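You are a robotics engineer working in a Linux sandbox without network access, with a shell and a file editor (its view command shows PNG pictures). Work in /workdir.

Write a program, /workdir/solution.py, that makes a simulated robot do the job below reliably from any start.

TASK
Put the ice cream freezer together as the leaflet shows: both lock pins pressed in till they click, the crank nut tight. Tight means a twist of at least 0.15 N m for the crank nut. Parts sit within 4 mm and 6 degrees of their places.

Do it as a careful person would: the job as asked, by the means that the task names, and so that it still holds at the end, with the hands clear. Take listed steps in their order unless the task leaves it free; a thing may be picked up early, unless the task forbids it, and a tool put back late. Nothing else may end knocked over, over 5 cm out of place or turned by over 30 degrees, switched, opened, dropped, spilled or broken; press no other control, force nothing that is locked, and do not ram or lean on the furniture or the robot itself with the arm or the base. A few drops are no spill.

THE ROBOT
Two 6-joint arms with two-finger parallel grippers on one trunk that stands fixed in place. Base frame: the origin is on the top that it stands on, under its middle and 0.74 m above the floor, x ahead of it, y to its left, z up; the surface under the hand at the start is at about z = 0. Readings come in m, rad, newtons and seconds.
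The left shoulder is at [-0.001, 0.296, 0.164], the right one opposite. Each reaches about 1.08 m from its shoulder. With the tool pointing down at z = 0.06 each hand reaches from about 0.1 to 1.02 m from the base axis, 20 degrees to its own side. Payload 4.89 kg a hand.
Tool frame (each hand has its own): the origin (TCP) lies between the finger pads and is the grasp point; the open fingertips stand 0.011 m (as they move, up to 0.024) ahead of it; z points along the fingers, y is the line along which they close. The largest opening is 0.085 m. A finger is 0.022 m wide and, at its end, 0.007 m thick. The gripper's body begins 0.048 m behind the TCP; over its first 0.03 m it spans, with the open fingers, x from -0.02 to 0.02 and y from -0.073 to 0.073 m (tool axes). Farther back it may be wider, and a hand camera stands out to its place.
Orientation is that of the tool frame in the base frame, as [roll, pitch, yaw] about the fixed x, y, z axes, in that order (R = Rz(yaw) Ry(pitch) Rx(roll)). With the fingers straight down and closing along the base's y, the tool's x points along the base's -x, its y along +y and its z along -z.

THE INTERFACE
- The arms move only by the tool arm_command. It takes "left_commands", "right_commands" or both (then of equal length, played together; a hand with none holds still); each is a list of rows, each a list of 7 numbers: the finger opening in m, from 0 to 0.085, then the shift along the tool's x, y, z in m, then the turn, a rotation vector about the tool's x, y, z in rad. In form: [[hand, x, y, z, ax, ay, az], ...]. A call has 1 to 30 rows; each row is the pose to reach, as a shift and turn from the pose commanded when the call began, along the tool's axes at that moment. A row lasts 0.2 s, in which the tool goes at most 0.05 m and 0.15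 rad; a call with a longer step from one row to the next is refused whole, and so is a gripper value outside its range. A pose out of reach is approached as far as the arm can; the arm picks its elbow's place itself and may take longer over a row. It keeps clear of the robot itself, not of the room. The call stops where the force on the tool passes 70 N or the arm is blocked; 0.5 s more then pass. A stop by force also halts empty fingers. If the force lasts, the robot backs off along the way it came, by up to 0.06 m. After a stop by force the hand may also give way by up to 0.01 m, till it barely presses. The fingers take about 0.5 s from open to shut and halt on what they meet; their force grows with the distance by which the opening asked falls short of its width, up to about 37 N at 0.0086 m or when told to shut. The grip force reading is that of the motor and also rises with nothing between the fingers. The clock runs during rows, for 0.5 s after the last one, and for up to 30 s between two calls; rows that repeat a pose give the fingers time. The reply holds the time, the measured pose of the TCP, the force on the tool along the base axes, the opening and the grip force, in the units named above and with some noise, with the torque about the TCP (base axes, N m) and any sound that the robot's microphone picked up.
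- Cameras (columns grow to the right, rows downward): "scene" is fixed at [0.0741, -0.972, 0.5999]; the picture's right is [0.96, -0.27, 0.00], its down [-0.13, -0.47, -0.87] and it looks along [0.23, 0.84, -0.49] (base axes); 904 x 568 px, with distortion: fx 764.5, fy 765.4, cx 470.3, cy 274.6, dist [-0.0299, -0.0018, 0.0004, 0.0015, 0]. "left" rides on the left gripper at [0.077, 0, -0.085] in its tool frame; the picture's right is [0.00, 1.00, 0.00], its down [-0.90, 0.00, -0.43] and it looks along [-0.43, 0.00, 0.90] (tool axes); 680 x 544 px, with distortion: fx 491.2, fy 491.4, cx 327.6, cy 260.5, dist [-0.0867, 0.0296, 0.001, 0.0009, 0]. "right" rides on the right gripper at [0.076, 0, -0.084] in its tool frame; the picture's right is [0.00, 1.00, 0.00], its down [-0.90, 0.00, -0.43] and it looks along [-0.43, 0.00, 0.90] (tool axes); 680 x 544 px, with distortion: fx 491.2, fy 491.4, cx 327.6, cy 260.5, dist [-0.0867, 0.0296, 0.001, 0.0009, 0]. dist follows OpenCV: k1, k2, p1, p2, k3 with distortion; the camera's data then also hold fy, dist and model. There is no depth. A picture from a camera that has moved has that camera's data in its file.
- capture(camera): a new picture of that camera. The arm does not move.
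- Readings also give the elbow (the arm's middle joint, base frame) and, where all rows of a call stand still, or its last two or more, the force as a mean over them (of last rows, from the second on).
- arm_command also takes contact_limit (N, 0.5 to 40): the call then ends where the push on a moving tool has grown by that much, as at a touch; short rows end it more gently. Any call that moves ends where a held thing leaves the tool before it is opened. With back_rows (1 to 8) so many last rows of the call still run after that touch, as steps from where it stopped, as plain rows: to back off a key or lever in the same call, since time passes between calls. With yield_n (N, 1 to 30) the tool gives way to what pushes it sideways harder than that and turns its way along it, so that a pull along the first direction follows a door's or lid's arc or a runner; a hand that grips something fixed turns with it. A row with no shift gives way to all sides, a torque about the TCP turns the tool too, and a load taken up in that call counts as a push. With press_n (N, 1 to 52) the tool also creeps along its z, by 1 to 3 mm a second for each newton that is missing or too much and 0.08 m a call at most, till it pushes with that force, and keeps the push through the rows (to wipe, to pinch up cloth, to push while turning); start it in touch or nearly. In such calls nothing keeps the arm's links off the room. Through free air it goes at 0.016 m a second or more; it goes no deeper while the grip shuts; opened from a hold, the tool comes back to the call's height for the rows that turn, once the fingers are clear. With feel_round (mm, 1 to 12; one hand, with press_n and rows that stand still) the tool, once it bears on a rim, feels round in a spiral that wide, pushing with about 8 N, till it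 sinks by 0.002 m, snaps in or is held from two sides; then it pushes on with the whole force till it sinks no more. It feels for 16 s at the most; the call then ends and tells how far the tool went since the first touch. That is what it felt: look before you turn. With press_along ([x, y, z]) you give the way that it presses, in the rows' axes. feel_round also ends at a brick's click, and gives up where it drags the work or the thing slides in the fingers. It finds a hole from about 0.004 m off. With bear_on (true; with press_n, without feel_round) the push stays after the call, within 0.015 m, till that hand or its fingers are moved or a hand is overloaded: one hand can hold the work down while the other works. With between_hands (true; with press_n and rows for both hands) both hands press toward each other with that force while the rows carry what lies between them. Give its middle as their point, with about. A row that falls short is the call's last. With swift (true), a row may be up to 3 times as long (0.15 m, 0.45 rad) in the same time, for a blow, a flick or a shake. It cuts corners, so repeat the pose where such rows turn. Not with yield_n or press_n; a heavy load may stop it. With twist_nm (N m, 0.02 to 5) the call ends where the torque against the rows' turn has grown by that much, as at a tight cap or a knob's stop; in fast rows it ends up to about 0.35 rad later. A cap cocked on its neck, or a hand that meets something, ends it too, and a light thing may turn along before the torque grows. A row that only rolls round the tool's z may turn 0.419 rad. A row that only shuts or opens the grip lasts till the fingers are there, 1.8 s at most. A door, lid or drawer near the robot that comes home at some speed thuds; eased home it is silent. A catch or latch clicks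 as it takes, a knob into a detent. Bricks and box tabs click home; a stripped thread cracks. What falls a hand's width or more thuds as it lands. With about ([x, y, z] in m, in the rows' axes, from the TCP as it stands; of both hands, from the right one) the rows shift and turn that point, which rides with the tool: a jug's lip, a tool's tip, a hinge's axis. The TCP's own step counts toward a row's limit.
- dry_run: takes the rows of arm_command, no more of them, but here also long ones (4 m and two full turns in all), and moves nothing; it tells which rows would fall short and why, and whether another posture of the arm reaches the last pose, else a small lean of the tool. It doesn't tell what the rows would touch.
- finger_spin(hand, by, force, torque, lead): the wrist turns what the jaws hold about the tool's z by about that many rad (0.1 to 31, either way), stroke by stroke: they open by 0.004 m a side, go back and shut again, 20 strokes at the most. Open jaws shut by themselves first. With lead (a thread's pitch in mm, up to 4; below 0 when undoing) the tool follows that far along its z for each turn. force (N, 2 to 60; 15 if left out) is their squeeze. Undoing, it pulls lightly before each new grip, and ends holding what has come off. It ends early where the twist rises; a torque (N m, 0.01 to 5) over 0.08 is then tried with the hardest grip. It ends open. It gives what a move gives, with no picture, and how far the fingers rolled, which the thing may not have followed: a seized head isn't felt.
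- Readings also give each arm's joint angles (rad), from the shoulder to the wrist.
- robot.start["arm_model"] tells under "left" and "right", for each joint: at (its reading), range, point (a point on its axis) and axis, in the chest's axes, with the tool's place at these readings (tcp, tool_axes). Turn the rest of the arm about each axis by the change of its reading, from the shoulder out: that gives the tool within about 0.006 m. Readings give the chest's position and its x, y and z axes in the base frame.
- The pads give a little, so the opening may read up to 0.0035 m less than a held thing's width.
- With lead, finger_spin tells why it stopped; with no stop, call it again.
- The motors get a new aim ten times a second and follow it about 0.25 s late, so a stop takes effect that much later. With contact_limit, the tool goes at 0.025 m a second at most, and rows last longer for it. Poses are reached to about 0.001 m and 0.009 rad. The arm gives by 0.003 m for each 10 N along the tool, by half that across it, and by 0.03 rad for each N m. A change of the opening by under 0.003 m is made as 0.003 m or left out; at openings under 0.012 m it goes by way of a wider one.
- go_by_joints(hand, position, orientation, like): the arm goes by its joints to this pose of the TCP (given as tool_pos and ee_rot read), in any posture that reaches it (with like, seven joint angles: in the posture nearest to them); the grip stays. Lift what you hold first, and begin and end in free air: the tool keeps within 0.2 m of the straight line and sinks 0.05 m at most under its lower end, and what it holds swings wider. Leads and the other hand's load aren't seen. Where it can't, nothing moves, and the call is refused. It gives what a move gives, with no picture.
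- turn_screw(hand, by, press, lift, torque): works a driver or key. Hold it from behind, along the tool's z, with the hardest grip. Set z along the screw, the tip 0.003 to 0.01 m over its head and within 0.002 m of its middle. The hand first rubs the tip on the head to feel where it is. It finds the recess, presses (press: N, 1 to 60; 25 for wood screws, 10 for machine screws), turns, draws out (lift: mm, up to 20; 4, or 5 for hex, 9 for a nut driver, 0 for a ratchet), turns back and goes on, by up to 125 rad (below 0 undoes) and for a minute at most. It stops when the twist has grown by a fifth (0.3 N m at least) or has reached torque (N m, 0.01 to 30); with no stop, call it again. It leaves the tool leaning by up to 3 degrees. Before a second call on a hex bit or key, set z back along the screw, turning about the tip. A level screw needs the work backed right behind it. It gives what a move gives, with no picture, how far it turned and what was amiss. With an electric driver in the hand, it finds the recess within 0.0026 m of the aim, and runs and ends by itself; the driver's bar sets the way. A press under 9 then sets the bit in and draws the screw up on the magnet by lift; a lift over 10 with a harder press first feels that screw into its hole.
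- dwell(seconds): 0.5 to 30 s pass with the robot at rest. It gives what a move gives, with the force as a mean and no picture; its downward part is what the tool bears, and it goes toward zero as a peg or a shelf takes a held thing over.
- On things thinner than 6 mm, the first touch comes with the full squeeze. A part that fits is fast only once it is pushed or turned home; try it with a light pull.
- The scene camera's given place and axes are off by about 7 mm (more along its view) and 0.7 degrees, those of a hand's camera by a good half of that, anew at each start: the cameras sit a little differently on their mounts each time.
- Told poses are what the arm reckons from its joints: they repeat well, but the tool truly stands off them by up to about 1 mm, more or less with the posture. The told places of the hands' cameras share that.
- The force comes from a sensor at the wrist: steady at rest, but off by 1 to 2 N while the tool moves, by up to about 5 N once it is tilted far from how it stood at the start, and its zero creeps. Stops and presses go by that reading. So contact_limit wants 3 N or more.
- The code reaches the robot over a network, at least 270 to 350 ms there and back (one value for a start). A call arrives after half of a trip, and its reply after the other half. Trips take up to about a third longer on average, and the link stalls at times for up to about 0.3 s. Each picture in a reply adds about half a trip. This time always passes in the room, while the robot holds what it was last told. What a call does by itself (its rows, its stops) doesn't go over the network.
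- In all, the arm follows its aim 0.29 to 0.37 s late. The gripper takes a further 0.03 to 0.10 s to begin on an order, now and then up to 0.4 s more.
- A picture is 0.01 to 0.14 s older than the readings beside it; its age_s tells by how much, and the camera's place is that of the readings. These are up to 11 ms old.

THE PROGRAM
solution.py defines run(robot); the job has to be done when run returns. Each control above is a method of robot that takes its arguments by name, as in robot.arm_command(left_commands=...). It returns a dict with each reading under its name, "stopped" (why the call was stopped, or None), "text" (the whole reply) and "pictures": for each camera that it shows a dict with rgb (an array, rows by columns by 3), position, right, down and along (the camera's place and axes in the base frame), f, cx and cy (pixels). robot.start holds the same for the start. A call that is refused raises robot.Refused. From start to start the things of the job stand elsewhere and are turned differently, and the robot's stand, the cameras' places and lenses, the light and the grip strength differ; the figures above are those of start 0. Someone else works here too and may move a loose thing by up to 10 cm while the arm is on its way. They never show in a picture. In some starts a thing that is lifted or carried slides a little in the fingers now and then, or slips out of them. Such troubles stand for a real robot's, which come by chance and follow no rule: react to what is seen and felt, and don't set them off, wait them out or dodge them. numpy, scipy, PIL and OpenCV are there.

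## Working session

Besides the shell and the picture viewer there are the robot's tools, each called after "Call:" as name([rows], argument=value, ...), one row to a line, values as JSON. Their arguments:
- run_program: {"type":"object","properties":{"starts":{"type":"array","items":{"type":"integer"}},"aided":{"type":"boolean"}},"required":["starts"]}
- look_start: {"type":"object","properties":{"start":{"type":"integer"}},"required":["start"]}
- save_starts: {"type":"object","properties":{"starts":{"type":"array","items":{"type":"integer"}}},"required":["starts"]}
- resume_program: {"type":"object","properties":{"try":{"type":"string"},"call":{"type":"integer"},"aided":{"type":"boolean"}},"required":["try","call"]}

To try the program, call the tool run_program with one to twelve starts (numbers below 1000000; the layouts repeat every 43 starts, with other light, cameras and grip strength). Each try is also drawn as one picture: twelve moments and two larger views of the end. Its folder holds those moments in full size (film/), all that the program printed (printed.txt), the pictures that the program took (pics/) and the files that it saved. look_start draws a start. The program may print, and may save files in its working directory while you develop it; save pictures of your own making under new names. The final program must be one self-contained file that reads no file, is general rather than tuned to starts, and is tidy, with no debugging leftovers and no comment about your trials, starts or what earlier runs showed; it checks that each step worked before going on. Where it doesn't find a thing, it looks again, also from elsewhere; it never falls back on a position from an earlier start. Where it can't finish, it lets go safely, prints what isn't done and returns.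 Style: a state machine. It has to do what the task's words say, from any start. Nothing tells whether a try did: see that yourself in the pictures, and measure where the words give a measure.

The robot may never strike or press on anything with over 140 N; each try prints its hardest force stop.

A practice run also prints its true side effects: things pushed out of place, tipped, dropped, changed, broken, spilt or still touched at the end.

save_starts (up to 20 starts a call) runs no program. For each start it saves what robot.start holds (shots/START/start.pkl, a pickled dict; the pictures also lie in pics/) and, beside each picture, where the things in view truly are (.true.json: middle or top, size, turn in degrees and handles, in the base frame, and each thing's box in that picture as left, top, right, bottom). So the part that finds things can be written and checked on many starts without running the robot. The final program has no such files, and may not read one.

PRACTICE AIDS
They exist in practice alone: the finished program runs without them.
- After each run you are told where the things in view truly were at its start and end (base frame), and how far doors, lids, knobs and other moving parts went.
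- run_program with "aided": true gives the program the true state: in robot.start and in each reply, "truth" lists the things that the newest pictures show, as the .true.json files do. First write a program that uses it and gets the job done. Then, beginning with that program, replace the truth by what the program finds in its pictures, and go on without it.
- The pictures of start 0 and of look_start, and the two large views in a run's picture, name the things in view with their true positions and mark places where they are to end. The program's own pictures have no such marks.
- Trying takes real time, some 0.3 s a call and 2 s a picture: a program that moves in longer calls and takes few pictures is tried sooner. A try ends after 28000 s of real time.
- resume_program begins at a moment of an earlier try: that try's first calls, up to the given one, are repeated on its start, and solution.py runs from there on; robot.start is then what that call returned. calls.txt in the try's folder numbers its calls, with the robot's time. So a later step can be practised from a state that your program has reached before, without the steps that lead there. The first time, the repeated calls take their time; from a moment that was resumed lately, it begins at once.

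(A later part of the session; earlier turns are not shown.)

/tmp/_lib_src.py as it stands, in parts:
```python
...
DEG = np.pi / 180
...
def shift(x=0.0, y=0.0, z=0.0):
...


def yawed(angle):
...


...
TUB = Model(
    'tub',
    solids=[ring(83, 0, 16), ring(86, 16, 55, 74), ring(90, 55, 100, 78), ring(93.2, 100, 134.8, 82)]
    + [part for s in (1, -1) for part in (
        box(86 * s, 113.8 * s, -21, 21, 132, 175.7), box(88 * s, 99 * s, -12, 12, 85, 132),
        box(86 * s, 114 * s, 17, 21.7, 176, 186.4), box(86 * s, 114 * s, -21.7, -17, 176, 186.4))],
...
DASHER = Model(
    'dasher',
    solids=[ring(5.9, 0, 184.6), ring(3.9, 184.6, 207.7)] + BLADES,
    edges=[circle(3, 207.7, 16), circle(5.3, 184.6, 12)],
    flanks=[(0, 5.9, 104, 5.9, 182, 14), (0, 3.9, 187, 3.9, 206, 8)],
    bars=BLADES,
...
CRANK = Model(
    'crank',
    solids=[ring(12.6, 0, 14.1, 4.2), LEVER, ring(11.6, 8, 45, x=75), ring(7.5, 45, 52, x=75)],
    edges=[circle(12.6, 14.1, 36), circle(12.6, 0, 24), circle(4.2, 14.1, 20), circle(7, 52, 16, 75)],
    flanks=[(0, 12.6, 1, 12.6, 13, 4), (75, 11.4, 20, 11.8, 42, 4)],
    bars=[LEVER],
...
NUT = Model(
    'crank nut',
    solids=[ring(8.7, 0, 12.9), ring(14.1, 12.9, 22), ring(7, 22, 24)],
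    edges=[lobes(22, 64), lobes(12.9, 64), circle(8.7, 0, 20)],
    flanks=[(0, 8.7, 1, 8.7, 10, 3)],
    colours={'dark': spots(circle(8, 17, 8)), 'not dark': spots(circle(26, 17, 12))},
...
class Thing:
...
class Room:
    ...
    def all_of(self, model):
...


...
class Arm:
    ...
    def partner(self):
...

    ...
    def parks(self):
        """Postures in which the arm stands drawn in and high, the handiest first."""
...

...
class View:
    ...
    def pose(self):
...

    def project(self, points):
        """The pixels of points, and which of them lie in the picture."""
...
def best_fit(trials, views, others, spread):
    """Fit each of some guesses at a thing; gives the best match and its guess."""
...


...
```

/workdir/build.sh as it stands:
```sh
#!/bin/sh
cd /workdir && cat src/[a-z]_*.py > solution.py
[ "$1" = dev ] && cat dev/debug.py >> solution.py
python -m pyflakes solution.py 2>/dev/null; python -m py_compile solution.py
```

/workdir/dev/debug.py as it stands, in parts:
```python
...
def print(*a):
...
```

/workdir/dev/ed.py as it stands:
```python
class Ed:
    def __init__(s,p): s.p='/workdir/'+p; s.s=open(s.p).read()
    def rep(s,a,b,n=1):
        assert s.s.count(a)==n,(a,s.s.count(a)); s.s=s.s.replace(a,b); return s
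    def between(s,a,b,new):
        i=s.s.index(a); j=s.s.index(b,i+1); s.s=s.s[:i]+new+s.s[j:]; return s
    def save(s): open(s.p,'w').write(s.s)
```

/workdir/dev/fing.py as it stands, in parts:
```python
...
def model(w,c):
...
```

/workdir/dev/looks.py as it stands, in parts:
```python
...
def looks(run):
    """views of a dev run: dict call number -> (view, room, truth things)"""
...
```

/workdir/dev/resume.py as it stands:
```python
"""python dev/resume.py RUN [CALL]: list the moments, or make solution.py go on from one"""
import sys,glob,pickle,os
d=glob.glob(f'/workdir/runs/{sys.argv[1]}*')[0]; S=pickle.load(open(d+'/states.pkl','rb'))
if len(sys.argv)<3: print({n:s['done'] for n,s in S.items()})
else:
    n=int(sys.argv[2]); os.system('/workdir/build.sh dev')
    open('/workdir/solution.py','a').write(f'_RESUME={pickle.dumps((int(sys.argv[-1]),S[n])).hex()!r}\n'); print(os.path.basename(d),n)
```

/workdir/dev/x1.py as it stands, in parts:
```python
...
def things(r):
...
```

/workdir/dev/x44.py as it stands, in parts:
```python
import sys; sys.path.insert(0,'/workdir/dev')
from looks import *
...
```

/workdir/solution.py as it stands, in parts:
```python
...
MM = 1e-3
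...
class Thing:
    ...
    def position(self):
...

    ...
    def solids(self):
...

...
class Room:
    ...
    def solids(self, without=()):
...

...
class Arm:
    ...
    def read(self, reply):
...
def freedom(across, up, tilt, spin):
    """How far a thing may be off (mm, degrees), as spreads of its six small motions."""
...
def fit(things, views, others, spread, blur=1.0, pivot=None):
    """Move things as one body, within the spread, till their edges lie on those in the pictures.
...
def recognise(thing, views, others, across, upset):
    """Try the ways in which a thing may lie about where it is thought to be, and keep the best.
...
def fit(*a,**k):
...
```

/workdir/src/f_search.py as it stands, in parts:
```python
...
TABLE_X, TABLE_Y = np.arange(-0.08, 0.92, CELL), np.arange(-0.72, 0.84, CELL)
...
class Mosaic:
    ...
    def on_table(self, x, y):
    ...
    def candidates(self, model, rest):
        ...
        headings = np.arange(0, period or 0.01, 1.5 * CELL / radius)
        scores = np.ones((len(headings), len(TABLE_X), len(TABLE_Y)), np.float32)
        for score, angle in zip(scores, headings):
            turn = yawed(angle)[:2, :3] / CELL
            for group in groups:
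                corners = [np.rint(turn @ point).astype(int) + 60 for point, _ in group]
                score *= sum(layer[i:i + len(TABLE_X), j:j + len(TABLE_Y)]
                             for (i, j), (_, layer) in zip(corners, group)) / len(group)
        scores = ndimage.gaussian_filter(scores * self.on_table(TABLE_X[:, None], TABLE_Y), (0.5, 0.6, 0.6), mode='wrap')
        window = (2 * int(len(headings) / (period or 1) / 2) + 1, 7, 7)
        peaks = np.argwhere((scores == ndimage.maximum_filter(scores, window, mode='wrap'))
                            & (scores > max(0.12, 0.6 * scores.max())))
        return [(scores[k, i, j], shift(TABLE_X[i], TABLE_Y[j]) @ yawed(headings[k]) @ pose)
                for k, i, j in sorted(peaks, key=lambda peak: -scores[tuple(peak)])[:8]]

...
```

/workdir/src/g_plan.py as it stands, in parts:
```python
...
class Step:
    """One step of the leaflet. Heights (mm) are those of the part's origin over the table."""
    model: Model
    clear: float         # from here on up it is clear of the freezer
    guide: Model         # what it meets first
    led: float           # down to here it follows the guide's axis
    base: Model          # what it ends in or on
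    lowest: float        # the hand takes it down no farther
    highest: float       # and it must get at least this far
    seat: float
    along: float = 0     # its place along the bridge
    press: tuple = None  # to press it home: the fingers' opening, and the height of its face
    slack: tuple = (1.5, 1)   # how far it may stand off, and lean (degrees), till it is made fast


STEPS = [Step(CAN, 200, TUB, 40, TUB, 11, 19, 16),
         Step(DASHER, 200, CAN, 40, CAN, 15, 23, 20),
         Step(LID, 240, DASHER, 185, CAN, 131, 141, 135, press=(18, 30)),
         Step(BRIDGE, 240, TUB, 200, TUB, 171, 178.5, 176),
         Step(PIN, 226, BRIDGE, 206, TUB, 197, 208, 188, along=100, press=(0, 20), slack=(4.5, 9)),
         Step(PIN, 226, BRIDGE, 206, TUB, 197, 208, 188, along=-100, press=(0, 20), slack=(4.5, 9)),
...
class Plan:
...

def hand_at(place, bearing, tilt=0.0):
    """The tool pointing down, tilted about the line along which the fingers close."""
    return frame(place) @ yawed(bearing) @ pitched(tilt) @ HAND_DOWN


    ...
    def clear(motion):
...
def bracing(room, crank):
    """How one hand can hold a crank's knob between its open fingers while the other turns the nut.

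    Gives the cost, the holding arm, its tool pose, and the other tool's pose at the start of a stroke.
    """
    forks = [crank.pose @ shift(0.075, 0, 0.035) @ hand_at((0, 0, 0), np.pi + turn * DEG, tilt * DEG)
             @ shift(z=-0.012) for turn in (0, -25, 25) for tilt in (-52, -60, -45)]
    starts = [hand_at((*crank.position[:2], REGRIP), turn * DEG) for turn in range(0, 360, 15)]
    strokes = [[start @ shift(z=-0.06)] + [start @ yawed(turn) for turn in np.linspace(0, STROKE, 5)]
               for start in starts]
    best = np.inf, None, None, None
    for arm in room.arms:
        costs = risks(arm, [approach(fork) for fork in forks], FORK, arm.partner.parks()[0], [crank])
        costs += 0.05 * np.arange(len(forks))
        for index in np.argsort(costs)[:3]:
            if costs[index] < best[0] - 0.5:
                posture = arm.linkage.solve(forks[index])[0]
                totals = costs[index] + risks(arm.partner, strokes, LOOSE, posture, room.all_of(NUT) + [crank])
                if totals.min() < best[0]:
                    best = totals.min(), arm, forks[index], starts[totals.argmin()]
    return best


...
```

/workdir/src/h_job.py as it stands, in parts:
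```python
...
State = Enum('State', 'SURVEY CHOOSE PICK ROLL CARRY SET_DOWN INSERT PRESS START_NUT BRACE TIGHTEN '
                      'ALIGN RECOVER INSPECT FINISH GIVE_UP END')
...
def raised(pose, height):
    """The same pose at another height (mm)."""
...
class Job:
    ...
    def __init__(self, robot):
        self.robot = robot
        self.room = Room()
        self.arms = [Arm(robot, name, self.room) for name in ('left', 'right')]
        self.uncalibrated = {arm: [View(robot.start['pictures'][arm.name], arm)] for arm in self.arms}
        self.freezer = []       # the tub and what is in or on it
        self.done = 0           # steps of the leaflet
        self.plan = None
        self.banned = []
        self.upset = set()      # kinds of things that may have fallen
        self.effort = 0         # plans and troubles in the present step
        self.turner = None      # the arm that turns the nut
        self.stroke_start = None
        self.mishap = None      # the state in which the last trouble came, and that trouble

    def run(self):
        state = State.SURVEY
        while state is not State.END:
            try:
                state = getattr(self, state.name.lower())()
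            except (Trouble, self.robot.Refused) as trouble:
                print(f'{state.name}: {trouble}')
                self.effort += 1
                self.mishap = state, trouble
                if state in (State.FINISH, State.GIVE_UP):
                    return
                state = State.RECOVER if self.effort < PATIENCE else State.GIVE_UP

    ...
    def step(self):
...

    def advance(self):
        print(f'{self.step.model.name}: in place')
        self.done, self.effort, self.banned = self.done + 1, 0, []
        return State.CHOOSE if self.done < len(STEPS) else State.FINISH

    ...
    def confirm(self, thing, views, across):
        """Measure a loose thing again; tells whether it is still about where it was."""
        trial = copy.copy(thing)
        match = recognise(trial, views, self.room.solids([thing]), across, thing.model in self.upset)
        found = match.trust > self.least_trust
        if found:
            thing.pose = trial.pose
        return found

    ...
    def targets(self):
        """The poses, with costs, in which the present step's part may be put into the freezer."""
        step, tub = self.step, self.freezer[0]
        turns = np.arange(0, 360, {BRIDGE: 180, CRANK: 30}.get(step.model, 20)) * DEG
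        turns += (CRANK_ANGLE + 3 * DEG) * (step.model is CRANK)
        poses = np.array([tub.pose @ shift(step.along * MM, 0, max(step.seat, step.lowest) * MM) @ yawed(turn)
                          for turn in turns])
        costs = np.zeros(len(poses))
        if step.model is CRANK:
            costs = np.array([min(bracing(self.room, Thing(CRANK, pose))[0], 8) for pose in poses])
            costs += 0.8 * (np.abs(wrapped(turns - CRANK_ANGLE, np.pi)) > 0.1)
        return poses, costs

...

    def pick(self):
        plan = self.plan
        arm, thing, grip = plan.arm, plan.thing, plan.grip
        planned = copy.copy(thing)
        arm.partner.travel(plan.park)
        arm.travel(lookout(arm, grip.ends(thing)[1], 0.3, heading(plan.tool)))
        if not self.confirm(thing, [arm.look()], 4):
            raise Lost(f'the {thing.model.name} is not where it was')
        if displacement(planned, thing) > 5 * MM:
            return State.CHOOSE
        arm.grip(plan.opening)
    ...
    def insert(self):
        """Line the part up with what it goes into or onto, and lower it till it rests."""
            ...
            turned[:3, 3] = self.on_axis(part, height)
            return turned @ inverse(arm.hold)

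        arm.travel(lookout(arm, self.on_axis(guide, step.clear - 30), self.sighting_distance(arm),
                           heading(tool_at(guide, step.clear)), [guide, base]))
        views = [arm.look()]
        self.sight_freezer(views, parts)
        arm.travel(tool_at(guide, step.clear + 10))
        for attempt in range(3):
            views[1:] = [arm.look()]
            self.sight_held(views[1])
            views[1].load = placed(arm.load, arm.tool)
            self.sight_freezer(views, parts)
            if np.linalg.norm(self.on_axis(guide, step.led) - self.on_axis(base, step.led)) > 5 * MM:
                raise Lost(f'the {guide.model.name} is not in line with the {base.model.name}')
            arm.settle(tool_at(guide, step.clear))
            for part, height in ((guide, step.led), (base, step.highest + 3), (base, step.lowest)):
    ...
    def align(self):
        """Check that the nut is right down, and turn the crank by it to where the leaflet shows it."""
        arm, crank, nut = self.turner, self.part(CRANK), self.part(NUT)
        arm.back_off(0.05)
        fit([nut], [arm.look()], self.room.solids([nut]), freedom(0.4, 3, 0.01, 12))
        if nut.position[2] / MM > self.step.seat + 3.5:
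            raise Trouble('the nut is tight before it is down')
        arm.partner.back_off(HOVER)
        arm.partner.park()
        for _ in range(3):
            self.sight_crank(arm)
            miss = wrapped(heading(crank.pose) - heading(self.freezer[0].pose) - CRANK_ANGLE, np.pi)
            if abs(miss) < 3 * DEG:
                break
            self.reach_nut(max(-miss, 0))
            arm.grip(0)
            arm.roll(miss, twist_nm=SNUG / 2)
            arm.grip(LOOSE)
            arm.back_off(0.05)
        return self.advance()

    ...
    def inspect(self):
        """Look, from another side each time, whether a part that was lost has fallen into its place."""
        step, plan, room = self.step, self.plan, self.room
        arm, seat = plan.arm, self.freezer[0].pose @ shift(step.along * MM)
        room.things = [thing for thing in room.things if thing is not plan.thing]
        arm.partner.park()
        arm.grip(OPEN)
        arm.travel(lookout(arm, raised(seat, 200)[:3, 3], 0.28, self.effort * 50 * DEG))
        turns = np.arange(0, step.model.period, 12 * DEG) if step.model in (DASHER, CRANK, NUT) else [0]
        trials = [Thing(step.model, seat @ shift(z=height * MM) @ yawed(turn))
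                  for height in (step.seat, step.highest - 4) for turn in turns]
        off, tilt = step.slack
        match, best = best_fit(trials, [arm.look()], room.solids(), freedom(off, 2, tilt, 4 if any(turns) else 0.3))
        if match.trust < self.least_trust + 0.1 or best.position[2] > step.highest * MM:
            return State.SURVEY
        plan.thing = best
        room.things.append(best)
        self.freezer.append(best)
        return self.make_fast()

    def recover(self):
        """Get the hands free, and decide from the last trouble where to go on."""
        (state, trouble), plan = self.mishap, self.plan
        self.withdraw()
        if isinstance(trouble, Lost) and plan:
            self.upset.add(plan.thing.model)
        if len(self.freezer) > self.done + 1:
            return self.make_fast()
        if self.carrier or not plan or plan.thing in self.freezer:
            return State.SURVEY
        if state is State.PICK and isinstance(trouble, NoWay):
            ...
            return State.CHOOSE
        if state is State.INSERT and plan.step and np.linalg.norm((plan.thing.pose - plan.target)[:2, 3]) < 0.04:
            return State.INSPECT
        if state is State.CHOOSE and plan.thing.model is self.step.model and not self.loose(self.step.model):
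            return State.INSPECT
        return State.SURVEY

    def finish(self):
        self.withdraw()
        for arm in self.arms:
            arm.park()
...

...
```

Call:
resume_program(try="044_start32", call=275, aided=true)

```text
start 32: the program ran to its end; ended at 1585 s after 533 calls; force stops 0; side effects: none; picture: runs/047_start32/film.png
truly, at the start (base frame, m): freezer tub middle [0.418, 0.091, 0.094], turned -67.0 degrees; cream can middle [0.181, 0.331, 0.064], turned 117.0 degrees; dasher middle [0.485, 0.395, 0.104], turned 86.0 degrees; can lid middle [0.148, 0.174, 0.015], turned -55.0 degrees; freezer bridge middle [0.47, -0.256, 0.009], turned -104.0 degrees; bearing bush middle [0.187, -0.079, 0.012], turned 46.0 degrees; freezer crank middle [0.141, -0.17, 0.026], turned -60.0 degrees; lock pin middle [0.169, -0.263, 0.011], turned -65.0 degrees; lock pin middle [0.3, -0.413, 0.011], turned -76.0 degrees; crank nut middle [0.301, -0.21, 0.012], turned -64.0 degrees; leaflet middle [0.681, 0.11, 0.133], turned -92.0 degrees; pin holder middle [0.375, -0.23, 0.015], turned -90.0 degrees
truly, at the end (base frame, m): freezer tub middle [0.418, 0.091, 0.094], turned -67.0 degrees; cream can middle [0.418, 0.09, 0.08], turned -110.0 degrees; dasher middle [0.418, 0.091, 0.124], turned 53.0 degrees; can lid middle [0.418, 0.09, 0.15], turned -22.0 degrees; freezer bridge middle [0.418, 0.091, 0.185], turned -67.0 degrees; bearing bush middle [0.418, 0.091, 0.192], turned 39.0 degrees; freezer crank middle [0.399, 0.055, 0.239], turned -118.0 degrees; lock pin middle [0.38, 0.183, 0.186], turned -106.0 degrees; lock pin middle [0.457, -0.002, 0.186], turned -143.0 degrees; crank nut middle [0.301, -0.21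, 0.012], turned -64.0 degrees
INSERT: TEST DROP LATE
INSERT: TEST DROP LATE
INSERT: TEST DROP LATE
not found: crank
not found: crank
CHOOSE: the crank is not found
not found: crank
not found: crank
CHOOSE: the crank is not found
not found: crank
not found: crank
CHOOSE: the crank is not found
not found: crank
not found: crank
CHOOSE: the crank is not found
not found: crank
not found: crank
CHOOSE: the crank is not found
not found: crank
not found: crank
CHOOSE: the crank is not found
not found: crank
not found: crank
CHOOSE: the crank is not found
Not done: crank, crank nut
```

```bash
cd /workdir && cut -c1-170 runs/047_start32/log.txt | grep -v "press_n': 11\|sight_\|confirm" | head -70; ls runs/047_start32/pics | grep png | head -40
```

```text
[choose #278-278 t0 cpu1] lock pin r 60>-30 c1.8 at [ 0.435 -0.427  0.011]
[pick #278-294 t473 cpu1] 
[carry #294-295 t473 cpu0] lock pin r 60>-30 c1.8 at [ 0.434 -0.426  0.085]
[insert #295-306 t491 cpu1] 
INSERT: TEST DROP LATE
[recover #306-308 t493 cpu0] 
[inspect #308-312 t499 cpu0] 
   #312 inspect 0.70/59
   #321 r {'contact_limit': 5} z247.9 F[0.0, 0.7, -0.2] Tz0.01 w0.0  row 10 (right hand): touch; the comm
   #322 r {'press_n': 28} z232.1 F[-4.2, -2.9, 24.0] Tz0.0 w0.0 snap 
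lock pin: in place
[press #312-325 t521 cpu0] 
[choose #325-325 t521 cpu0] bush r 0>0 c0.8 at [ 0.187 -0.079  0.   ]
[pick #325-341 t547 cpu2] 
[carry #341-342 t547 cpu0] bush r 0>0 c0.8 at [ 0.187 -0.079  0.075]
[insert #342-355 t566 cpu1] 
INSERT: TEST DROP LATE
[recover #355-357 t568 cpu0] 
[inspect #357-361 t574 cpu0] 
   #361 inspect 0.94/67
   #370 r {'contact_limit': 5} z235.4 F[-0.1, 0.5, 0.0] Tz0.0 w0.016  row 10 (right hand): touch; the comm
   #371 r {'press_n': 28} z230.5 F[-4.0, -4.1, 28.4] Tz0.01 w0.016  
   #372 r {'press_n': 28} z229.5 F[-1.9, -4.1, 26.9] Tz0.02 w0.0163  
   #373 r {'press_n': 38} z226.8 F[-3.6, -5.4, 38.1] Tz0.02 w0.0168  
bush: in place
[press #361-377 t603 cpu0] 
[choose #377-377 t603 cpu3] crank r 0>0 c1.4 at [ 0.123 -0.138  0.   ]
[pick #377-395 t633 cpu0] 
[carry #395-396 t633 cpu3] crank r 0>0 c1.4 at [ 0.122 -0.138  0.075]
[insert #396-405 t650 cpu1] 
INSERT: TEST DROP LATE
[recover #405-407 t653 cpu0] 
[inspect #407-411 t659 cpu2] 
   #411 inspect 0.74/102
not found: crank
not found: crank
[survey #411-464 t774 cpu24] 
[choose #464-464 t774 cpu0] crank r 0>0 c1.4 at [0.418 0.091 0.24 ]
CHOOSE: the crank is not found
[recover #464-464 t774 cpu0] 
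[inspect #464-470 t799 cpu2] 
   #470 inspect 0.64/102
not found: crank
not found: crank
[survey #470-524 t917 cpu24] 
[choose #524-524 t917 cpu0] crank r 0>0 c1.4 at [0.418 0.091 0.24 ]
CHOOSE: the crank is not found
[recover #524-524 t917 cpu0] 
[inspect #524-528 t938 cpu2] 
   #528 inspect 0.71/102
not found: crank
not found: crank
[survey #528-580 t1052 cpu23] 
[choose #580-580 t1052 cpu0] crank r 0>0 c1.4 at [0.418 0.091 0.24 ]
CHOOSE: the crank is not found
[recover #580-580 t1052 cpu0] 
[inspect #580-584 t1073 cpu2] 
   #584 inspect 0.70/101
not found: crank
not found: crank
[survey #584-636 t1184 cpu26] 
[choose #636-636 t1184 cpu0] crank r 0>0 c1.4 at [0.418 0.091 0.24 ]
CHOOSE: the crank is not found
[recover #636-636 t1184 cpu0] 
[inspect #636-642 t1211 cpu2] 
   #642 inspect 0.71/102
not found: crank
not found: crank
[survey #642-696 t1323 cpu28] 
[choose #696-696 t1323 cpu0] crank r 0>0 c1.4 at [0.418 0.091 0.24 ]
316_right.png
318_left.png
319_right.png
322_right.png
326_right.png
337_right.png
340_right.png
343_right.png
355_right.png
372_right.png
376_right.png
386_right.png
392_right.png
395_right.png
406_right.png
426_right.png
431_right.png
443_right.png
446_right.png
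450_right.png
459_right.png
465_left.png
468_left.png
472_left.png
477_right.png
480_right.png
483_right.png
489_left.png
492_left.png
495_left.png
498_left.png
503_right.png
507_right.png
510_right.png
513_right.png
522_right.png
529_left.png
532_left.png
535_left.png
540_right.png
```

```bash
cd /workdir && cat > /tmp/e.py <<'E'
import sys; sys.path.insert(0,'/workdir/dev')
from ed import Ed
e=Ed('src/h_job.py')
e.rep("""        trial = copy.copy(thing)
        match = recognise(trial, views, self.room.solids([thing]), across, thing.model in self.upset)
""","""        trial, others = copy.copy(thing), self.room.solids([thing])
        if thing.position[2] > 0.1:    # it hangs on the freezer
            match = fit([trial], views, others, freedom(1, 1, 1, 1))
        else:
            match = recognise(trial, views, others, across, thing.model in self.upset)
""")
e.rep("""        if match.trust < self.least_trust + 0.1 or best.position[2] > step.highest * MM:
            return State.SURVEY
        plan.thing = best
        room.things.append(best)
""","""        if match.trust < self.least_trust + 0.1:
            return State.SURVEY
        plan.thing = best
        room.things.append(best)
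        if best.position[2] > step.highest * MM:
            return State.CHOOSE
""")
e.rep("""whether a part that was lost has fallen into its place.""","""whether a part that was lost has fallen into or onto its place.""")
e.save()
E
python3 /tmp/e.py; python3 dev/resume.py 047_start32; sed -n '376,379p' runs/047_start32/calls.txt;  python3 dev/resume.py 047_start32 377 && echo "_LATE.update({CRANK,NUT})" >> solution.py
```

```text
{278: 5, 325: 6, 377: 7, 464: 7, 524: 7, 580: 7, 636: 7, 696: 7, 752: 7, 808: 7}
376 601.4 s dry_run
377 603.4 s arm_command
378 606.6 s dry_run
379 610.4 s arm_command
047_start32 377
```

Call:
resume_program(try="047_start32", call=377, aided=true)

```text
start 32: the program crashed; ended at 661 s after 37 calls; force stops 0; side effects: none; picture: runs/048_start32/film.png
truly, at the start (base frame, m): freezer tub middle [0.418, 0.091, 0.094], turned -67.0 degrees; cream can middle [0.181, 0.331, 0.064], turned 117.0 degrees; dasher middle [0.485, 0.395, 0.104], turned 86.0 degrees; can lid middle [0.148, 0.174, 0.015], turned -55.0 degrees; freezer bridge middle [0.47, -0.256, 0.009], turned -104.0 degrees; bearing bush middle [0.187, -0.079, 0.012], turned 46.0 degrees; freezer crank middle [0.141, -0.17, 0.026], turned -60.0 degrees; lock pin middle [0.169, -0.263, 0.011], turned -65.0 degrees; lock pin middle [0.3, -0.413, 0.011], turned -76.0 degrees; crank nut middle [0.301, -0.21, 0.012], turned -64.0 degrees; leaflet middle [0.681, 0.11, 0.133], turned -92.0 degrees; pin holder middle [0.375, -0.23, 0.015], turned -90.0 degrees
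truly, at the end (base frame, m): freezer tub middle [0.418, 0.091, 0.094], turned -67.0 degrees; cream can middle [0.418, 0.091, 0.08], turned -110.0 degrees; dasher middle [0.418, 0.09, 0.124], turned 53.0 degrees; can lid middle [0.418, 0.091, 0.15], turned -23.0 degrees; freezer bridge middle [0.418, 0.091, 0.185], turned -67.0 degrees; bearing bush middle [0.418, 0.091, 0.192], turned 39.0 degrees; freezer crank middle [0.252, -0.065, 0.026], turned -132.0 degrees; lock pin middle [0.38, 0.183, 0.186], turned -106.0 degrees; lock pin middle [0.457, -0.002, 0.186], turned -143.0 degrees; crank nut middle [0.301, -0.21, 0.012], turned -64.0 degrees; leaflet middle [0.681, 0.11, 0.133], turned -92.0 degrees
INSERT: TEST DROP LATE
Traceback (most recent call last):
  File "solution.py", line 2354, in run
    j.run()
    ~~~~~^^
  File "solution.py", line 1645, in run
    state = getattr(self, state.name.lower())()
  File "solution.py", line 2294, in f
    try: return old(self)
                ~~~^^^^^^
  File "solution.py", line 1827, in choose
    targets = self.targets()
  File "solution.py", line 1812, in targets
    costs += 0.8 * (np.abs(wrapped(turns - CRANK_ANGLE, np.pi)) > 0.1)
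numpy._core._exceptions._UFuncOutputCastingError: Cannot cast ufunc 'add' output from dtype('float64') to dtype('int64') with casting rule 'same_kind'
```

```bash
cd /workdir && cut -c1-190 runs/048_start32/log.txt; ls runs/048_start32/pics | grep png; tail -20 runs/048_start32/calls.txt
```

```text
[choose #380-380 t0 cpu3] crank r 0>0 c1.4 at [ 0.123 -0.138  0.   ]
   #383 confirm rank:(-0.1,-0.5,-0.1) t0.0/0 y-0.3 0.81/92
   #387 confirm rank:(0.3,0.4,-0.4) t0.0/0 y-0.4 0.77/109
[pick #380-396 t633 cpu0] 
   #397 sight_held rank:(-0.6,-0.2,-0.1) t0.1/0 y0.4 0.78/100 0.78/100 0.78/100 0.71/104 0.73/102 0.78/100 0.73/102 0.73/102 0.32/108 0.49/83 d[ 0.7 -0.   0.1] r[0.1 0.  0.2]
[carry #396-397 t633 cpu3] crank r 0>0 c1.4 at [ 0.122 -0.138  0.075]
   #400 sight_freezer tub:(0.6,0.7,-0.4) t0.0/0 y-0.4 sher:(0.3,1.0,-0.2) t0.2/0 y-0.8 0.60/337 0.82/50
   #403 sight_held rank:(-0.4,0.3,0.7) t0.4/0 y-0.6 0.75/100 0.75/100 0.75/100 0.69/101 0.71/102 0.75/100 0.71/101 0.68/101 0.35/109 0.46/91 d[ 0.1  0.1 -0. ] r[-0.2  0.   0.1]
   #403 sight_freezer tub:(0.3,0.3,0.4) t0.0/0 y-0.6 sher:(0.1,1.0,0.6) t0.2/0 y-1.0 0.59/686 0.81/50
   #408 r {} z266.7 F[-0.2, 0.2, -0.2] Tz0.0 w0.0387 thud 
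[insert #397-408 t652 cpu1] 
INSERT: TEST DROP LATE
[recover #408-410 t655 cpu0] 
[inspect #410-414 t661 cpu2] 
   #414 inspect 0.56/107
[choose #414-414 t661 cpu4] crank r 0>3 c1.4 at [0.419 0.092 0.218]
426_left.png
427_right.png
431_right.png
435_right.png
445_right.png
448_right.png
451_right.png
463_right.png
395 629.8 s dry_run
396 632.6 s arm_command
397 632.9 s capture
398 636.4 s dry_run
399 641.4 s arm_command
400 641.8 s capture
401 642.6 s dry_run
402 644.6 s arm_command
403 645.0 s capture
404 646.1 s dry_run
405 647.7 s arm_command
406 649.1 s arm_command
407 650.5 s arm_command
408 652.1 s arm_command
409 652.5 s dry_run
410 655.0 s arm_command
411 656.8 s arm_command
412 657.2 s dry_run
413 660.6 s arm_command
414 661.0 s capture
```

View /workdir/runs/048_start32/film.png

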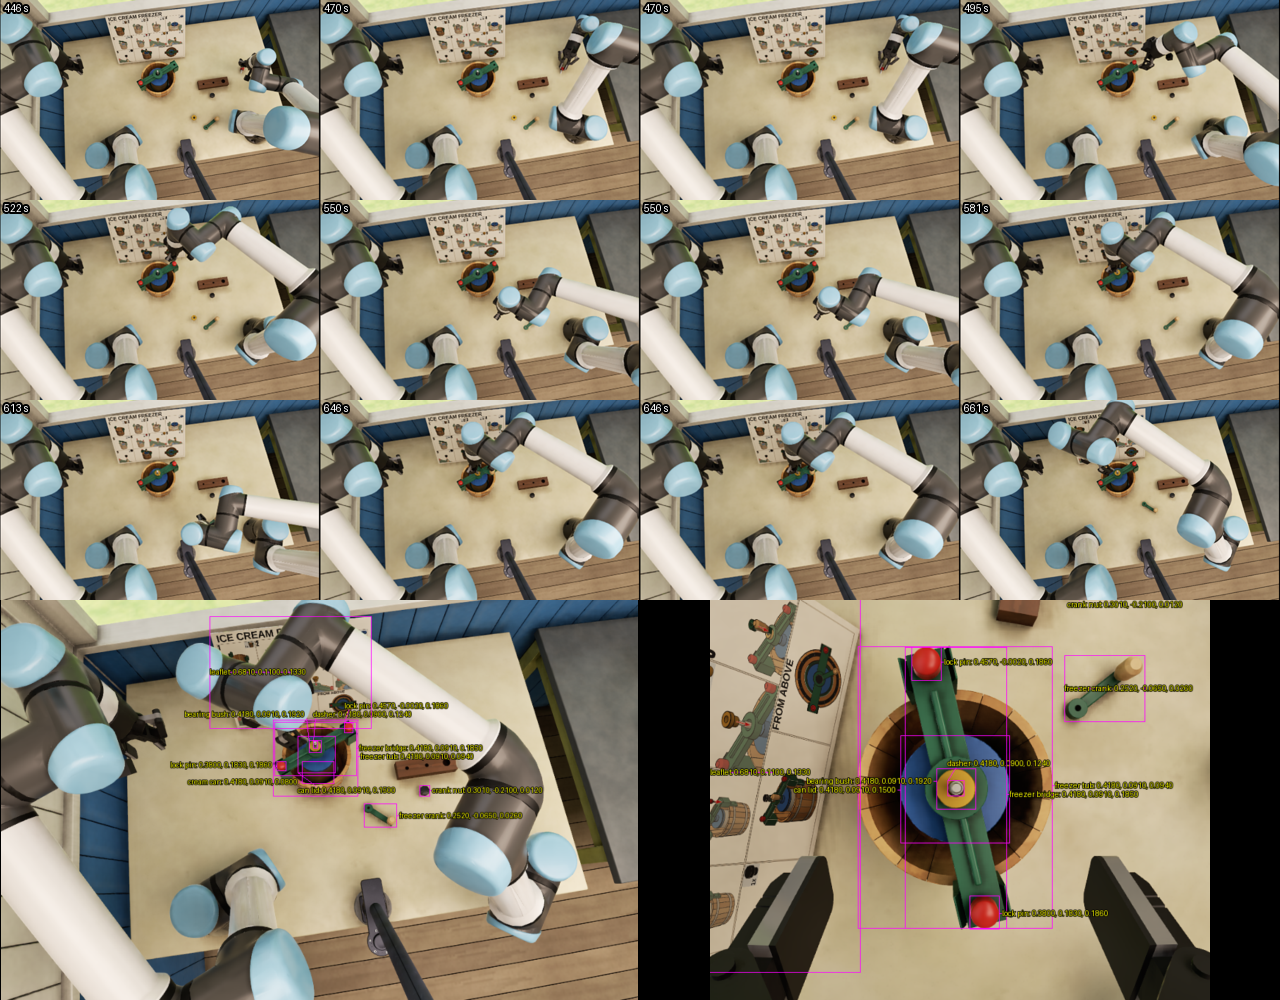

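```bash
cd /workdir && cat > /tmp/e.py <<'E'
import sys; sys.path.insert(0,'/workdir/dev')
from ed import Ed
e=Ed('src/h_job.py')
e.rep("""Thing(CRANK, pose))[0], 8) for""","""Thing(CRANK, pose))[0], 8.0) for""")
e.rep("""        if state is State.INSERT and plan.step and np.linalg.norm((plan.thing.pose - plan.target)[:2, 3]) < 0.04:
            return State.INSPECT
""","""        if state is State.INSERT and plan.step and plan.step.model not in (CRANK, NUT) \\
                and np.linalg.norm((plan.thing.pose - plan.target)[:2, 3]) < 0.04:
            return State.INSPECT
""")
e.rep("""            except (Trouble, self.robot.Refused) as trouble:
""","""            except Exception as trouble:    # whatever goes wrong, the hands must not be left in the work
""")
e.save()
e=Ed('src/g_plan.py')
e.rep("""    best = np.inf, None, None, None
""","""    best, cranks = (np.inf, None, None, None), room.all_of(CRANK)
""")
e.rep("""arm.partner.parks()[0], [crank])
""","""arm.partner.parks()[0], cranks)
""")
e.rep("""room.all_of(NUT) + [crank])""","""room.all_of(NUT) + cranks)""")
e.save()
e=Ed('dev/debug.py')
e.rep("""        try: return old(self)
        finally:
            p=self.plan""","""        try: return old(self)
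        except (Trouble,self.robot.Refused): raise
        except Exception:
            import traceback; _b.print('BUG',traceback.format_exc()[-700:]); raise
        finally:
            p=self.plan""")
e.save()
E
python3 /tmp/e.py; ./build.sh dev; cat > dev/x45.py <<'E'
"""false-positive check of inspect: python dev/x45.py RUN..."""
import sys; sys.path.insert(0,'/workdir/dev')
from looks import *
out={}
for run in sys.argv[1:]:
  V=looks(run)
  for n,v in V.items():
    R=v.room; tub=R.all_of(TUB)
    if not tub: continue
    tub=tub[0]; inside=[t for t in R.things if np.linalg.norm((t.position-tub.position)[:2])<.11 and t is not v.arm.held]
    k=len(inside)-1
    if k>=len(STEPS): continue
    step=STEPS[k]; seat=tub.pose@shift(step.along*MM); tgt=raised(seat,200)[:3,3]
    u,ins=v.project(tgt[None]); d=np.linalg.norm(v.pose[:3,3]-tgt)
    if not ins[0] or not .18<d<.4: continue
    turns=np.arange(0,step.model.period,12*DEG) if step.model in (DASHER,CRANK,NUT) else [0]
    trials=[Thing(step.model,seat@shift(z=h*MM)@yawed(t)) for h in (step.seat,step.highest-4) for t in turns]
    off,tilt=step.slack
    m,b=best_fit(trials,[v],R.solids([v.arm.held]),freedom(off,2,tilt,4 if any(turns) else .3))
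    out.setdefault(step.model.name,[]).append((round(float(m.trust),2),run[:3]+run[9:],n))
for k,x in out.items(): print(k,len(x),sorted(x)[::-1][:6])
E
export OMP_NUM_THREADS=1 OPENBLAS_NUM_THREADS=1; python3 dev/x45.py 046_start32 047_start32; python3 dev/resume.py 047_start32 377 407
```

```text
lock pin 3 [(0.6, '04732', 312), (0.38, '04732', 298), (0.37, '04632', 298)]
bush 6 [(0.8, '04732', 361), (0.35, '04632', 351), (0.33, '04732', 347), (0.29, '04632', 354), (0.29, '04632', 315), (0.27, '04732', 350)]
crank 33 [(0.7, '04732', 522), (0.68, '04732', 792), (0.67, '04732', 578), (0.67, '04732', 411), (0.65, '04732', 756), (0.65, '04732', 508)]
crank nut 2 [(0.45, '04632', 449), (0.31, '04632', 423)]
047_start32 377
```

```bash
cd /workdir && python3 dev/resume.py 047_start32 377 411 && echo "_LATE.update({NUT})" >> solution.py
```

```text
047_start32 377
```

Call:
resume_program(try="047_start32", call=411, aided=true)

```text
start 32: the program ran to its end; ended at 1313 s after 321 calls; force stops 0; side effects: none; picture: runs/049_start32/film.png
truly, at the start (base frame, m): freezer tub middle [0.418, 0.091, 0.094], turned -67.0 degrees; cream can middle [0.181, 0.331, 0.064], turned 117.0 degrees; dasher middle [0.485, 0.395, 0.104], turned 86.0 degrees; can lid middle [0.148, 0.174, 0.015], turned -55.0 degrees; freezer bridge middle [0.47, -0.256, 0.009], turned -104.0 degrees; bearing bush middle [0.187, -0.079, 0.012], turned 46.0 degrees; freezer crank middle [0.141, -0.17, 0.026], turned -60.0 degrees; lock pin middle [0.169, -0.263, 0.011], turned -65.0 degrees; lock pin middle [0.3, -0.413, 0.011], turned -76.0 degrees; crank nut middle [0.301, -0.21, 0.012], turned -64.0 degrees; leaflet middle [0.681, 0.11, 0.133], turned -92.0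 degrees; pin holder middle [0.375, -0.23, 0.015], turned -90.0 degrees
truly, at the end (base frame, m): freezer tub middle [0.418, 0.091, 0.094], turned -67.0 degrees; cream can middle [0.419, 0.09, 0.08], turned -111.0 degrees; can lid middle [0.418, 0.09, 0.15], turned -23.0 degrees; freezer bridge middle [0.418, 0.09, 0.185], turned -67.0 degrees; bearing bush middle [0.419, 0.09, 0.192], turned 39.0 degrees; freezer crank middle [0.401, 0.058, 0.231], turned -120.0 degrees; lock pin middle [0.38, 0.183, 0.186], turned -106.0 degrees; lock pin middle [0.457, -0.002, 0.186], turned -143.0 degrees; crank nut middle [0.419, 0.09, 0.231], turned -66.0 degrees
PICK: the crank is not where it was
not found: crank
not found: crank
CHOOSE: the crank is not found
INSERT: TEST DROP LATE
not found: crank nut
not found: crank nut
CHOOSE: the crank nut is not found
crank nut: tightened with 0.30 N m
The freezer is put together.
```

```bash
cd /workdir && ./build.sh && cat build.sh && awk 'length>120{print FILENAME": "FNR": "length}' src/*.py && python3 - <<'E'
import ast,re,collections
src=open('solution.py').read(); t=ast.parse(src)
names=collections.Counter(re.findall(r'[A-Za-z_][A-Za-z_0-9]*',src))
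defs=set()
for n in ast.walk(t):
    if isinstance(n,(ast.FunctionDef,ast.ClassDef)): defs.add(n.name)
    if isinstance(n,ast.Name) and isinstance(n.ctx,ast.Store): defs.add(n.id)
    if isinstance(n,ast.Attribute) and isinstance(n.ctx,ast.Store): defs.add(n.attr)
    if isinstance(n,ast.alias): defs.add(n.asname or n.name)
print('once:',[d for d in defs if names[d]<2])
for f in ast.walk(t):
    if isinstance(f,ast.FunctionDef):
        loads={n.id for n in ast.walk(f) if isinstance(n,ast.Name) and isinstance(n.ctx,ast.Load)}
        st={n.id for n in ast.walk(f) if isinstance(n,ast.Name) and isinstance(n.ctx,ast.Store)}|{a.arg for a in f.args.args}
        u=st-loads-{'_','self'}
        if u: print(f.name,u)
        if not ast.get_docstring(f) and f.end_lineno-f.lineno>7: print('  nodoc',f.name)
E
sed -n 60,195p src/c_arm.py; grep -n "#" solution.py | grep -v "# ---" | cut -c1-170
```

```text
#!/bin/sh
cd /workdir && cat src/[a-z]_*.py > solution.py
[ "$1" = dev ] && cat dev/debug.py >> solution.py
python -m pyflakes solution.py 2>/dev/null; python -m py_compile solution.py
src/f_search.py: 82: 121
once: ['give_up', 'start_nut', 'brace', 'tighten', 'recover', 'choose', 'survey', 'attempt', 'inspect', 'finish', 'align', 'pick']
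  nodoc __init__
  nodoc read
  nodoc __init__
cover {'covered'}
candidates {'score'}
  nodoc worth
  nodoc __init__
  nodoc run
  nodoc pick
insert {'attempt'}

class Room:
    """Everything that the arms have to keep clear of."""
    POLE = [ring(52, 0, 42), box(-105, 72, -32, 32, 0, 107), rod((0, 0, 0.1), (-0.14, 0, 0.64), 0.019),
            box(-330, -30, -90, 90, 620, 950)]

    def __init__(self):
        self.things = []
        self.arms = []
        self.left_wall, self.front_wall = 560, 720
        self.unseen = [box(140, 790, -700, 640, 0, 70), box(285, 790, -700, 640, 0, 275),
                       box(150, 285, -100, 640, 0, 215)]

    def solids(self, without=()):
        return [solid for thing in self.things if thing not in without for solid in thing.solids()]

    def obstacles(self, without=()):
        walls = [box(-900, 1200, self.left_wall, 1200, 0, 1500),
                 box(self.front_wall, 1200, -1200, 1200, 0, 330)]
        return walls + self.unseen + self.solids(without)

    def all_of(self, model):
        return [thing for thing in self.things if thing.model is model]


# ------------------------------------------------------------ an arm's geometry

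OPEN = 0.085
PAD = 0.011
LINK_RADII = np.array([62, 60, 54, 58, 42, 42, 42, 42]) * MM
LINK_POINTS = [0, 4, 12, 4, 12, 5, 4, 5]


def fingertip(width):
    """How far the fingertips stand ahead of the TCP at an opening."""
    return 0.0109 + np.sqrt(0.057 ** 2 - (width / 2 - 0.0052) ** 2) - np.sqrt(0.057 ** 2 - 0.0373 ** 2)


def hand_balls(width):
    """Balls (x, y, z, radius) that cover the gripper and its camera, in the tool frame."""
    tip, pad, spread = fingertip(width) / MM, width / 2 / MM, width / OPEN
    joint = np.array([pad + 25.7, tip - 51])
    knuckle = np.array([55 + 7 * spread, -63 - 24 * spread])
    side = [(x, pad + y, tip - z, 0) for x in (-11, -4, 4, 11) for y in (0, 7.5) for z in (0, 7, 16, 30)]
    for x in (-1, 1):
        side += [(7 * x, pad + 8.5, tip - 13, 5), (7 * x, pad + 14, tip - 30, 7), (13 * x, *joint, 8),
                 (13 * x, *(joint + (13, -77)) / 2, 7), (20 * x, 25, -48, 0), (20 * x, 4, -48, 0),
                 (10 * x, 4, -48, 0)]
    side += [(0, *knuckle, 14), (0, *(joint + knuckle) / 2, 14), (0, 22, -74, 26), (0, 1, -48, 0)]
    body = [(0, 0, -92, 42), (50, 0, -115, 28), (85, 0, -102, 36)]
    return np.vstack([side, np.array(side) * (1, -1, 1, 1), body]) * MM


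def hand_solids(width):
    """The gripper and its camera as boxes, in the tool frame."""
    tip, pad = fingertip(width) / MM, width / 2 / MM
    return [box(-38, 38, -40, 40, -142, -78), box(-20, 20, -70, 70, -95, -48)] + [
        part for s in (1, -1) for part in (
            box(-11.3, 11.3, s * pad, s * (pad + 8), tip - 38, tip + 0.3),
            box(-14, 14, s * (pad + 5), s * (pad + 14), tip - 38, tip - 5),
            box(-14, 14, s * (pad + 5), s * (pad + 24), tip - 45, tip - 19),
            box(-21, 21, s * (pad / 2 + 4), s * (pad + 35), -52, tip - 41))]


def link_gaps(points, links, radii):
    """Distance of points (n, k, 3) from the nearest of some capsules (n, m, 2, 3)."""
    result = np.inf
    for (start, end), radius in zip(links.transpose(1, 2, 0, 3), radii):
        way, offsets = (end - start)[:, None], points - start[:, None]
        share = np.clip((offsets * way).sum(-1) / (way * way).sum(-1), 0, 1)
        result = np.minimum(result, np.linalg.norm(offsets - share[..., None] * way, axis=-1) - radius)
    return result


class Linkage:
    """Kinematics of one arm with its elbow up, for many postures at once."""

    def __init__(self, start, name):
        model = start['arm_model'][name]
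        self.side = 1 if name == 'left' else -1
        self.shoulder = np.array(model['point'][0]) + start['chest position']
        self.limits = np.delete(np.array(model['range']), 2, 0) + (0.07, -0.07)
        self.limits[2], self.limits[4] = (0.4, 2.74), (0.4, 2.7)

    def compass(self, bearing):
        """Level unit vectors: ahead along the arm, to its left, and toward its wrist's side."""
        ahead = np.stack([np.cos(bearing), np.sin(bearing), 0 * bearing], 1)
        left = np.cross(UP, ahead)
        return ahead, left, -self.side * left

    def chain(self, joints):
        """The tool poses (n, 4, 4) and the links' axes (n, 8, 2, 3) for postures (n, 6)."""
        pan, lift, bend, nod, swing, roll = np.atleast_2d(joints).T[:, :, None]
        ahead, left, inward = self.compass(-self.side * pan[:, 0])
        shoulder = self.shoulder + 0 * ahead
        elbow = shoulder + 0.007 * inward + 0.425 * (np.sin(lift) * ahead + np.cos(lift) * UP)
        first = elbow + 0.392 * (np.sin(lift + bend) * ahead + np.cos(lift + bend) * UP)
        out = np.cos(lift + bend - nod) * ahead - np.sin(lift + bend - nod) * UP
        second = first + 0.127 * inward
        third = second + 0.1 * out
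        z = np.sin(swing) * np.cross(left, out) + np.cos(swing) * inward
        x = self.side * np.sin(roll) * np.cross(z, out) - np.cos(roll) * out
        tools = np.tile(np.eye(4), (len(x), 1, 1))
        tools[:, :3] = np.stack([x, np.cross(z, x), z, third + 0.242 * z], 2)
        links = [(shoulder * (1, 1, 0), shoulder + 0.02 * UP),
                 (shoulder + 0.038 * inward, shoulder + 0.158 * inward),
                 (shoulder + 0.138 * inward, elbow + 0.131 * inward),
                 (elbow + 0.02 * inward, elbow + 0.14 * inward), (elbow, first),
                 (first - 0.013 * inward, second), (second - 0.01 * out, third),
                 (third - 0.02 * z, third + 0.12 * z)]
        return tools, np.array(links).transpose(2, 0, 1, 3)

    def solve(self, tools):
        """The postures (n, 6) for tool poses; NaN where there is none."""
        tools = np.reshape(tools, (-1, 4, 4))
        x, z = tools[:, :3, 0], tools[:, :3, 2]
        wrist = tools[:, :3, 3] - 0.242 * z - self.shoulder
        with np.errstate(invalid='ignore', divide='ignore'):
            bearing = (np.arctan2(wrist[:, 1], wrist[:, 0])
                       + self.side * np.arcsin(0.134 / np.hypot(wrist[:, 0], wrist[:, 1])))
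            ahead, left, inward = self.compass(bearing)
            swing = np.arccos((z * inward).sum(1))
            out = unit(np.cross(z, left))
            dip = np.arctan2(-out[:, 2], (out * ahead).sum(1))
            far, high = (wrist * ahead).sum(1) - 0.1 * np.cos(dip), wrist[:, 2] + 0.1 * np.sin(dip)
            bend = np.arccos((far ** 2 + high ** 2 - 0.425 ** 2 - 0.392 ** 2) / (2 * 0.425 * 0.392))
            lift = np.arctan2(far, high) - np.arctan2(0.392 * np.sin(bend), 0.425 + 0.392 * np.cos(bend))
            roll = np.arctan2(self.side * (x * np.cross(z, out)).sum(1), -(x * out).sum(1))
        joints = np.stack([-self.side * bearing, lift, bend, lift + bend - dip, swing, roll], 1)
        joints[~((joints > self.limits[:, 0]) & (joints < self.limits[:, 1])).all(1)] = np.nan
        return joints
268:    edges: list                                  # sharp edges
269:    colours: dict                                # points that show each colour
270:    flanks: list = field(default_factory=list)   # round walls: x, r0, z0, r1, z1, count
271:    bars: list = field(default_factory=list)     # boxes with rounded edges
272:    period: float = 2 * np.pi                    # its symmetry about z; 0 if round
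273:    rests: tuple = ((0, 0),)                     # ways to lie: lean (degrees), height (mm), perhaps a roll
274:    falls: tuple = ()                            # further ways to lie, after a fall
275:    fallen_colours: dict = None                  # for those, if the other colours do not suit
638:STIFFNESS = 2400    # N per m
959:        if things[0].lying and not things[0].model.small:    # a circle seen edge on must not count many times
982:    share: float = 0.0   # of the visible edge points, how many lie on an edge
983:    count: int = 0       # how many are visible
1222:    low: float           # the stretch of its axis that the pads may cover
1224:    offset: float = 0    # from the axis to the middle between the pads
1225:    stride: float = 15   # degrees between the directions in which they may close
1226:    play: float = 3.5    # by how much the opening may then differ from the width
1227:    along: float = 0     # where that axis lies along the part's x
1244:    clear: float         # from here on up it is clear of the freezer
1245:    guide: Model         # what it meets first
1246:    led: float           # down to here it follows the guide's axis
1247:    base: Model          # what it ends in or on
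1248:    lowest: float        # the hand takes it down no farther
1249:    highest: float       # and it must get at least this far
1251:    along: float = 0     # its place along the bridge
1252:    press: tuple = None  # to press it home: the fingers' opening, and the height of its face
1253:    slack: tuple = (1.5, 1)   # how far it may stand off, and lean (degrees), till it is made fast
1267:FORK = 0.03                          # the opening with which the crank's knob is held
1268:LOOSE = 0.04                         # the opening between strokes on the nut
1269:REGRIP = 0.224 + fingertip(0.029)    # the tool's height for a stroke
1271:STEEPEST = 64 * DEG                  # the hand's greatest slant
1280:    park: np.ndarray     # the other arm's posture meanwhile
1283:    tool: np.ndarray     # where the tool grips it
1284:    opening: float       # of the fingers, as they come and go
1285:    target: np.ndarray   # the thing's pose when it is let go
1286:    step: Step = None    # None if it is only set down elsewhere
1287:    track: list = None   # if it is rolled there between the open fingers: its motions on the way
1288:    balked: bool = False  # whether it has met something before on its way down to the table
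1611:PATIENCE = 16        # plans and troubles in one step before the job is given up
1612:TOUCH = 5            # N
1613:SNUG = 0.16          # N m that tell that the nut has come down on the crank
1614:TWIST = 0.28         # N m to which it is tightened
1631:        self.freezer = []       # the tub and what is in or on it
1632:        self.done = 0           # steps of the leaflet
1635:        self.upset = set()      # kinds of things that may have fallen
1636:        self.effort = 0         # plans and troubles in the present step
1637:        self.turner = None      # the arm that turns the nut
1639:        self.mishap = None      # the state in which the last trouble came, and that trouble
1646:            except Exception as trouble:    # whatever goes wrong, the hands must not be left in the work
1756:        if thing.position[2] > 0.1:    # it hangs on the freezer
1967:        if thing.model is PIN:    # it stands firmer with its tip in the tub's lug
```

```bash
cd /workdir && cat > /tmp/e.py <<'E'
import sys; sys.path.insert(0,'/workdir/dev')
from ed import Ed
e=Ed('src/f_search.py')
e.rep("""        scores = ndimage.gaussian_filter(scores * self.on_table(TABLE_X[:, None], TABLE_Y), (0.5, 0.6, 0.6), mode='wrap')
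""","""        scores *= self.on_table(TABLE_X[:, None], TABLE_Y)
        scores = ndimage.gaussian_filter(scores, (0.5, 0.6, 0.6), mode='wrap')
""")
e.save()
e=Ed('src/g_plan.py')
e.between("    model: Model\n    clear","STEPS = [",'''    model: Model
    clear: float              # from here on up it is clear of the freezer
    guide: Model              # what it meets first
    led: float                # down to here it follows the guide's axis
    base: Model               # what it ends in or on
    lowest: float             # the hand takes it down no farther
    highest: float            # and it must get at least this far
    seat: float               # where it ends
    along: float = 0          # its place along the bridge
    press: tuple = None       # to press it home: the fingers' opening, and the height of its face
    slack: tuple = (1.5, 1)   # how far it may stand off, and lean (degrees), till it is made fast


''')
e.between("    park: np.ndarray     #","def hand_at",'''    park: np.ndarray       # the other arm's posture meanwhile
    thing: Thing
    grip: Grip
    tool: np.ndarray       # where the tool grips it
    opening: float         # of the fingers, as they come and go
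    target: np.ndarray     # the thing's pose when it is let go
    step: Step = None      # None if it is only set down elsewhere
    track: list = None     # if it is rolled there between the open fingers: its motions on the way
    balked: bool = False   # whether it has met something before on its way down to the table


''')
e.save()
e=Ed('src/h_job.py')
e.rep("for attempt in range(3):","for _ in range(3):")
e.rep("""    def pick(self):
""","""    def pick(self):
        \"\"\"Look at the thing from above and again from close by, then grip it and lift it.\"\"\"
""")
e.rep("""    def run(self):
        state""","""    def run(self):
        \"\"\"Go from state to state. A trouble in any of them leads to RECOVER or, in the end, to GIVE_UP.\"\"\"
        state""")
e.rep("""    def finish(self):
""","""    def finish(self):
        \"\"\"Take both hands well clear.\"\"\"
""")
e.rep("""    def advance(self):
""","""    def advance(self):
        \"\"\"Count the present step as done.\"\"\"
""")
e.rep("""        self.banned = []
        self.upset""","""        self.banned = []        # grasps that have failed in the present step
        self.upset""")
e.save()
E
python3 /tmp/e.py; ./build.sh dev; awk 'length>120{print FILENAME": "FNR": "length}' src/*.py
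```

```text
(no output)
```

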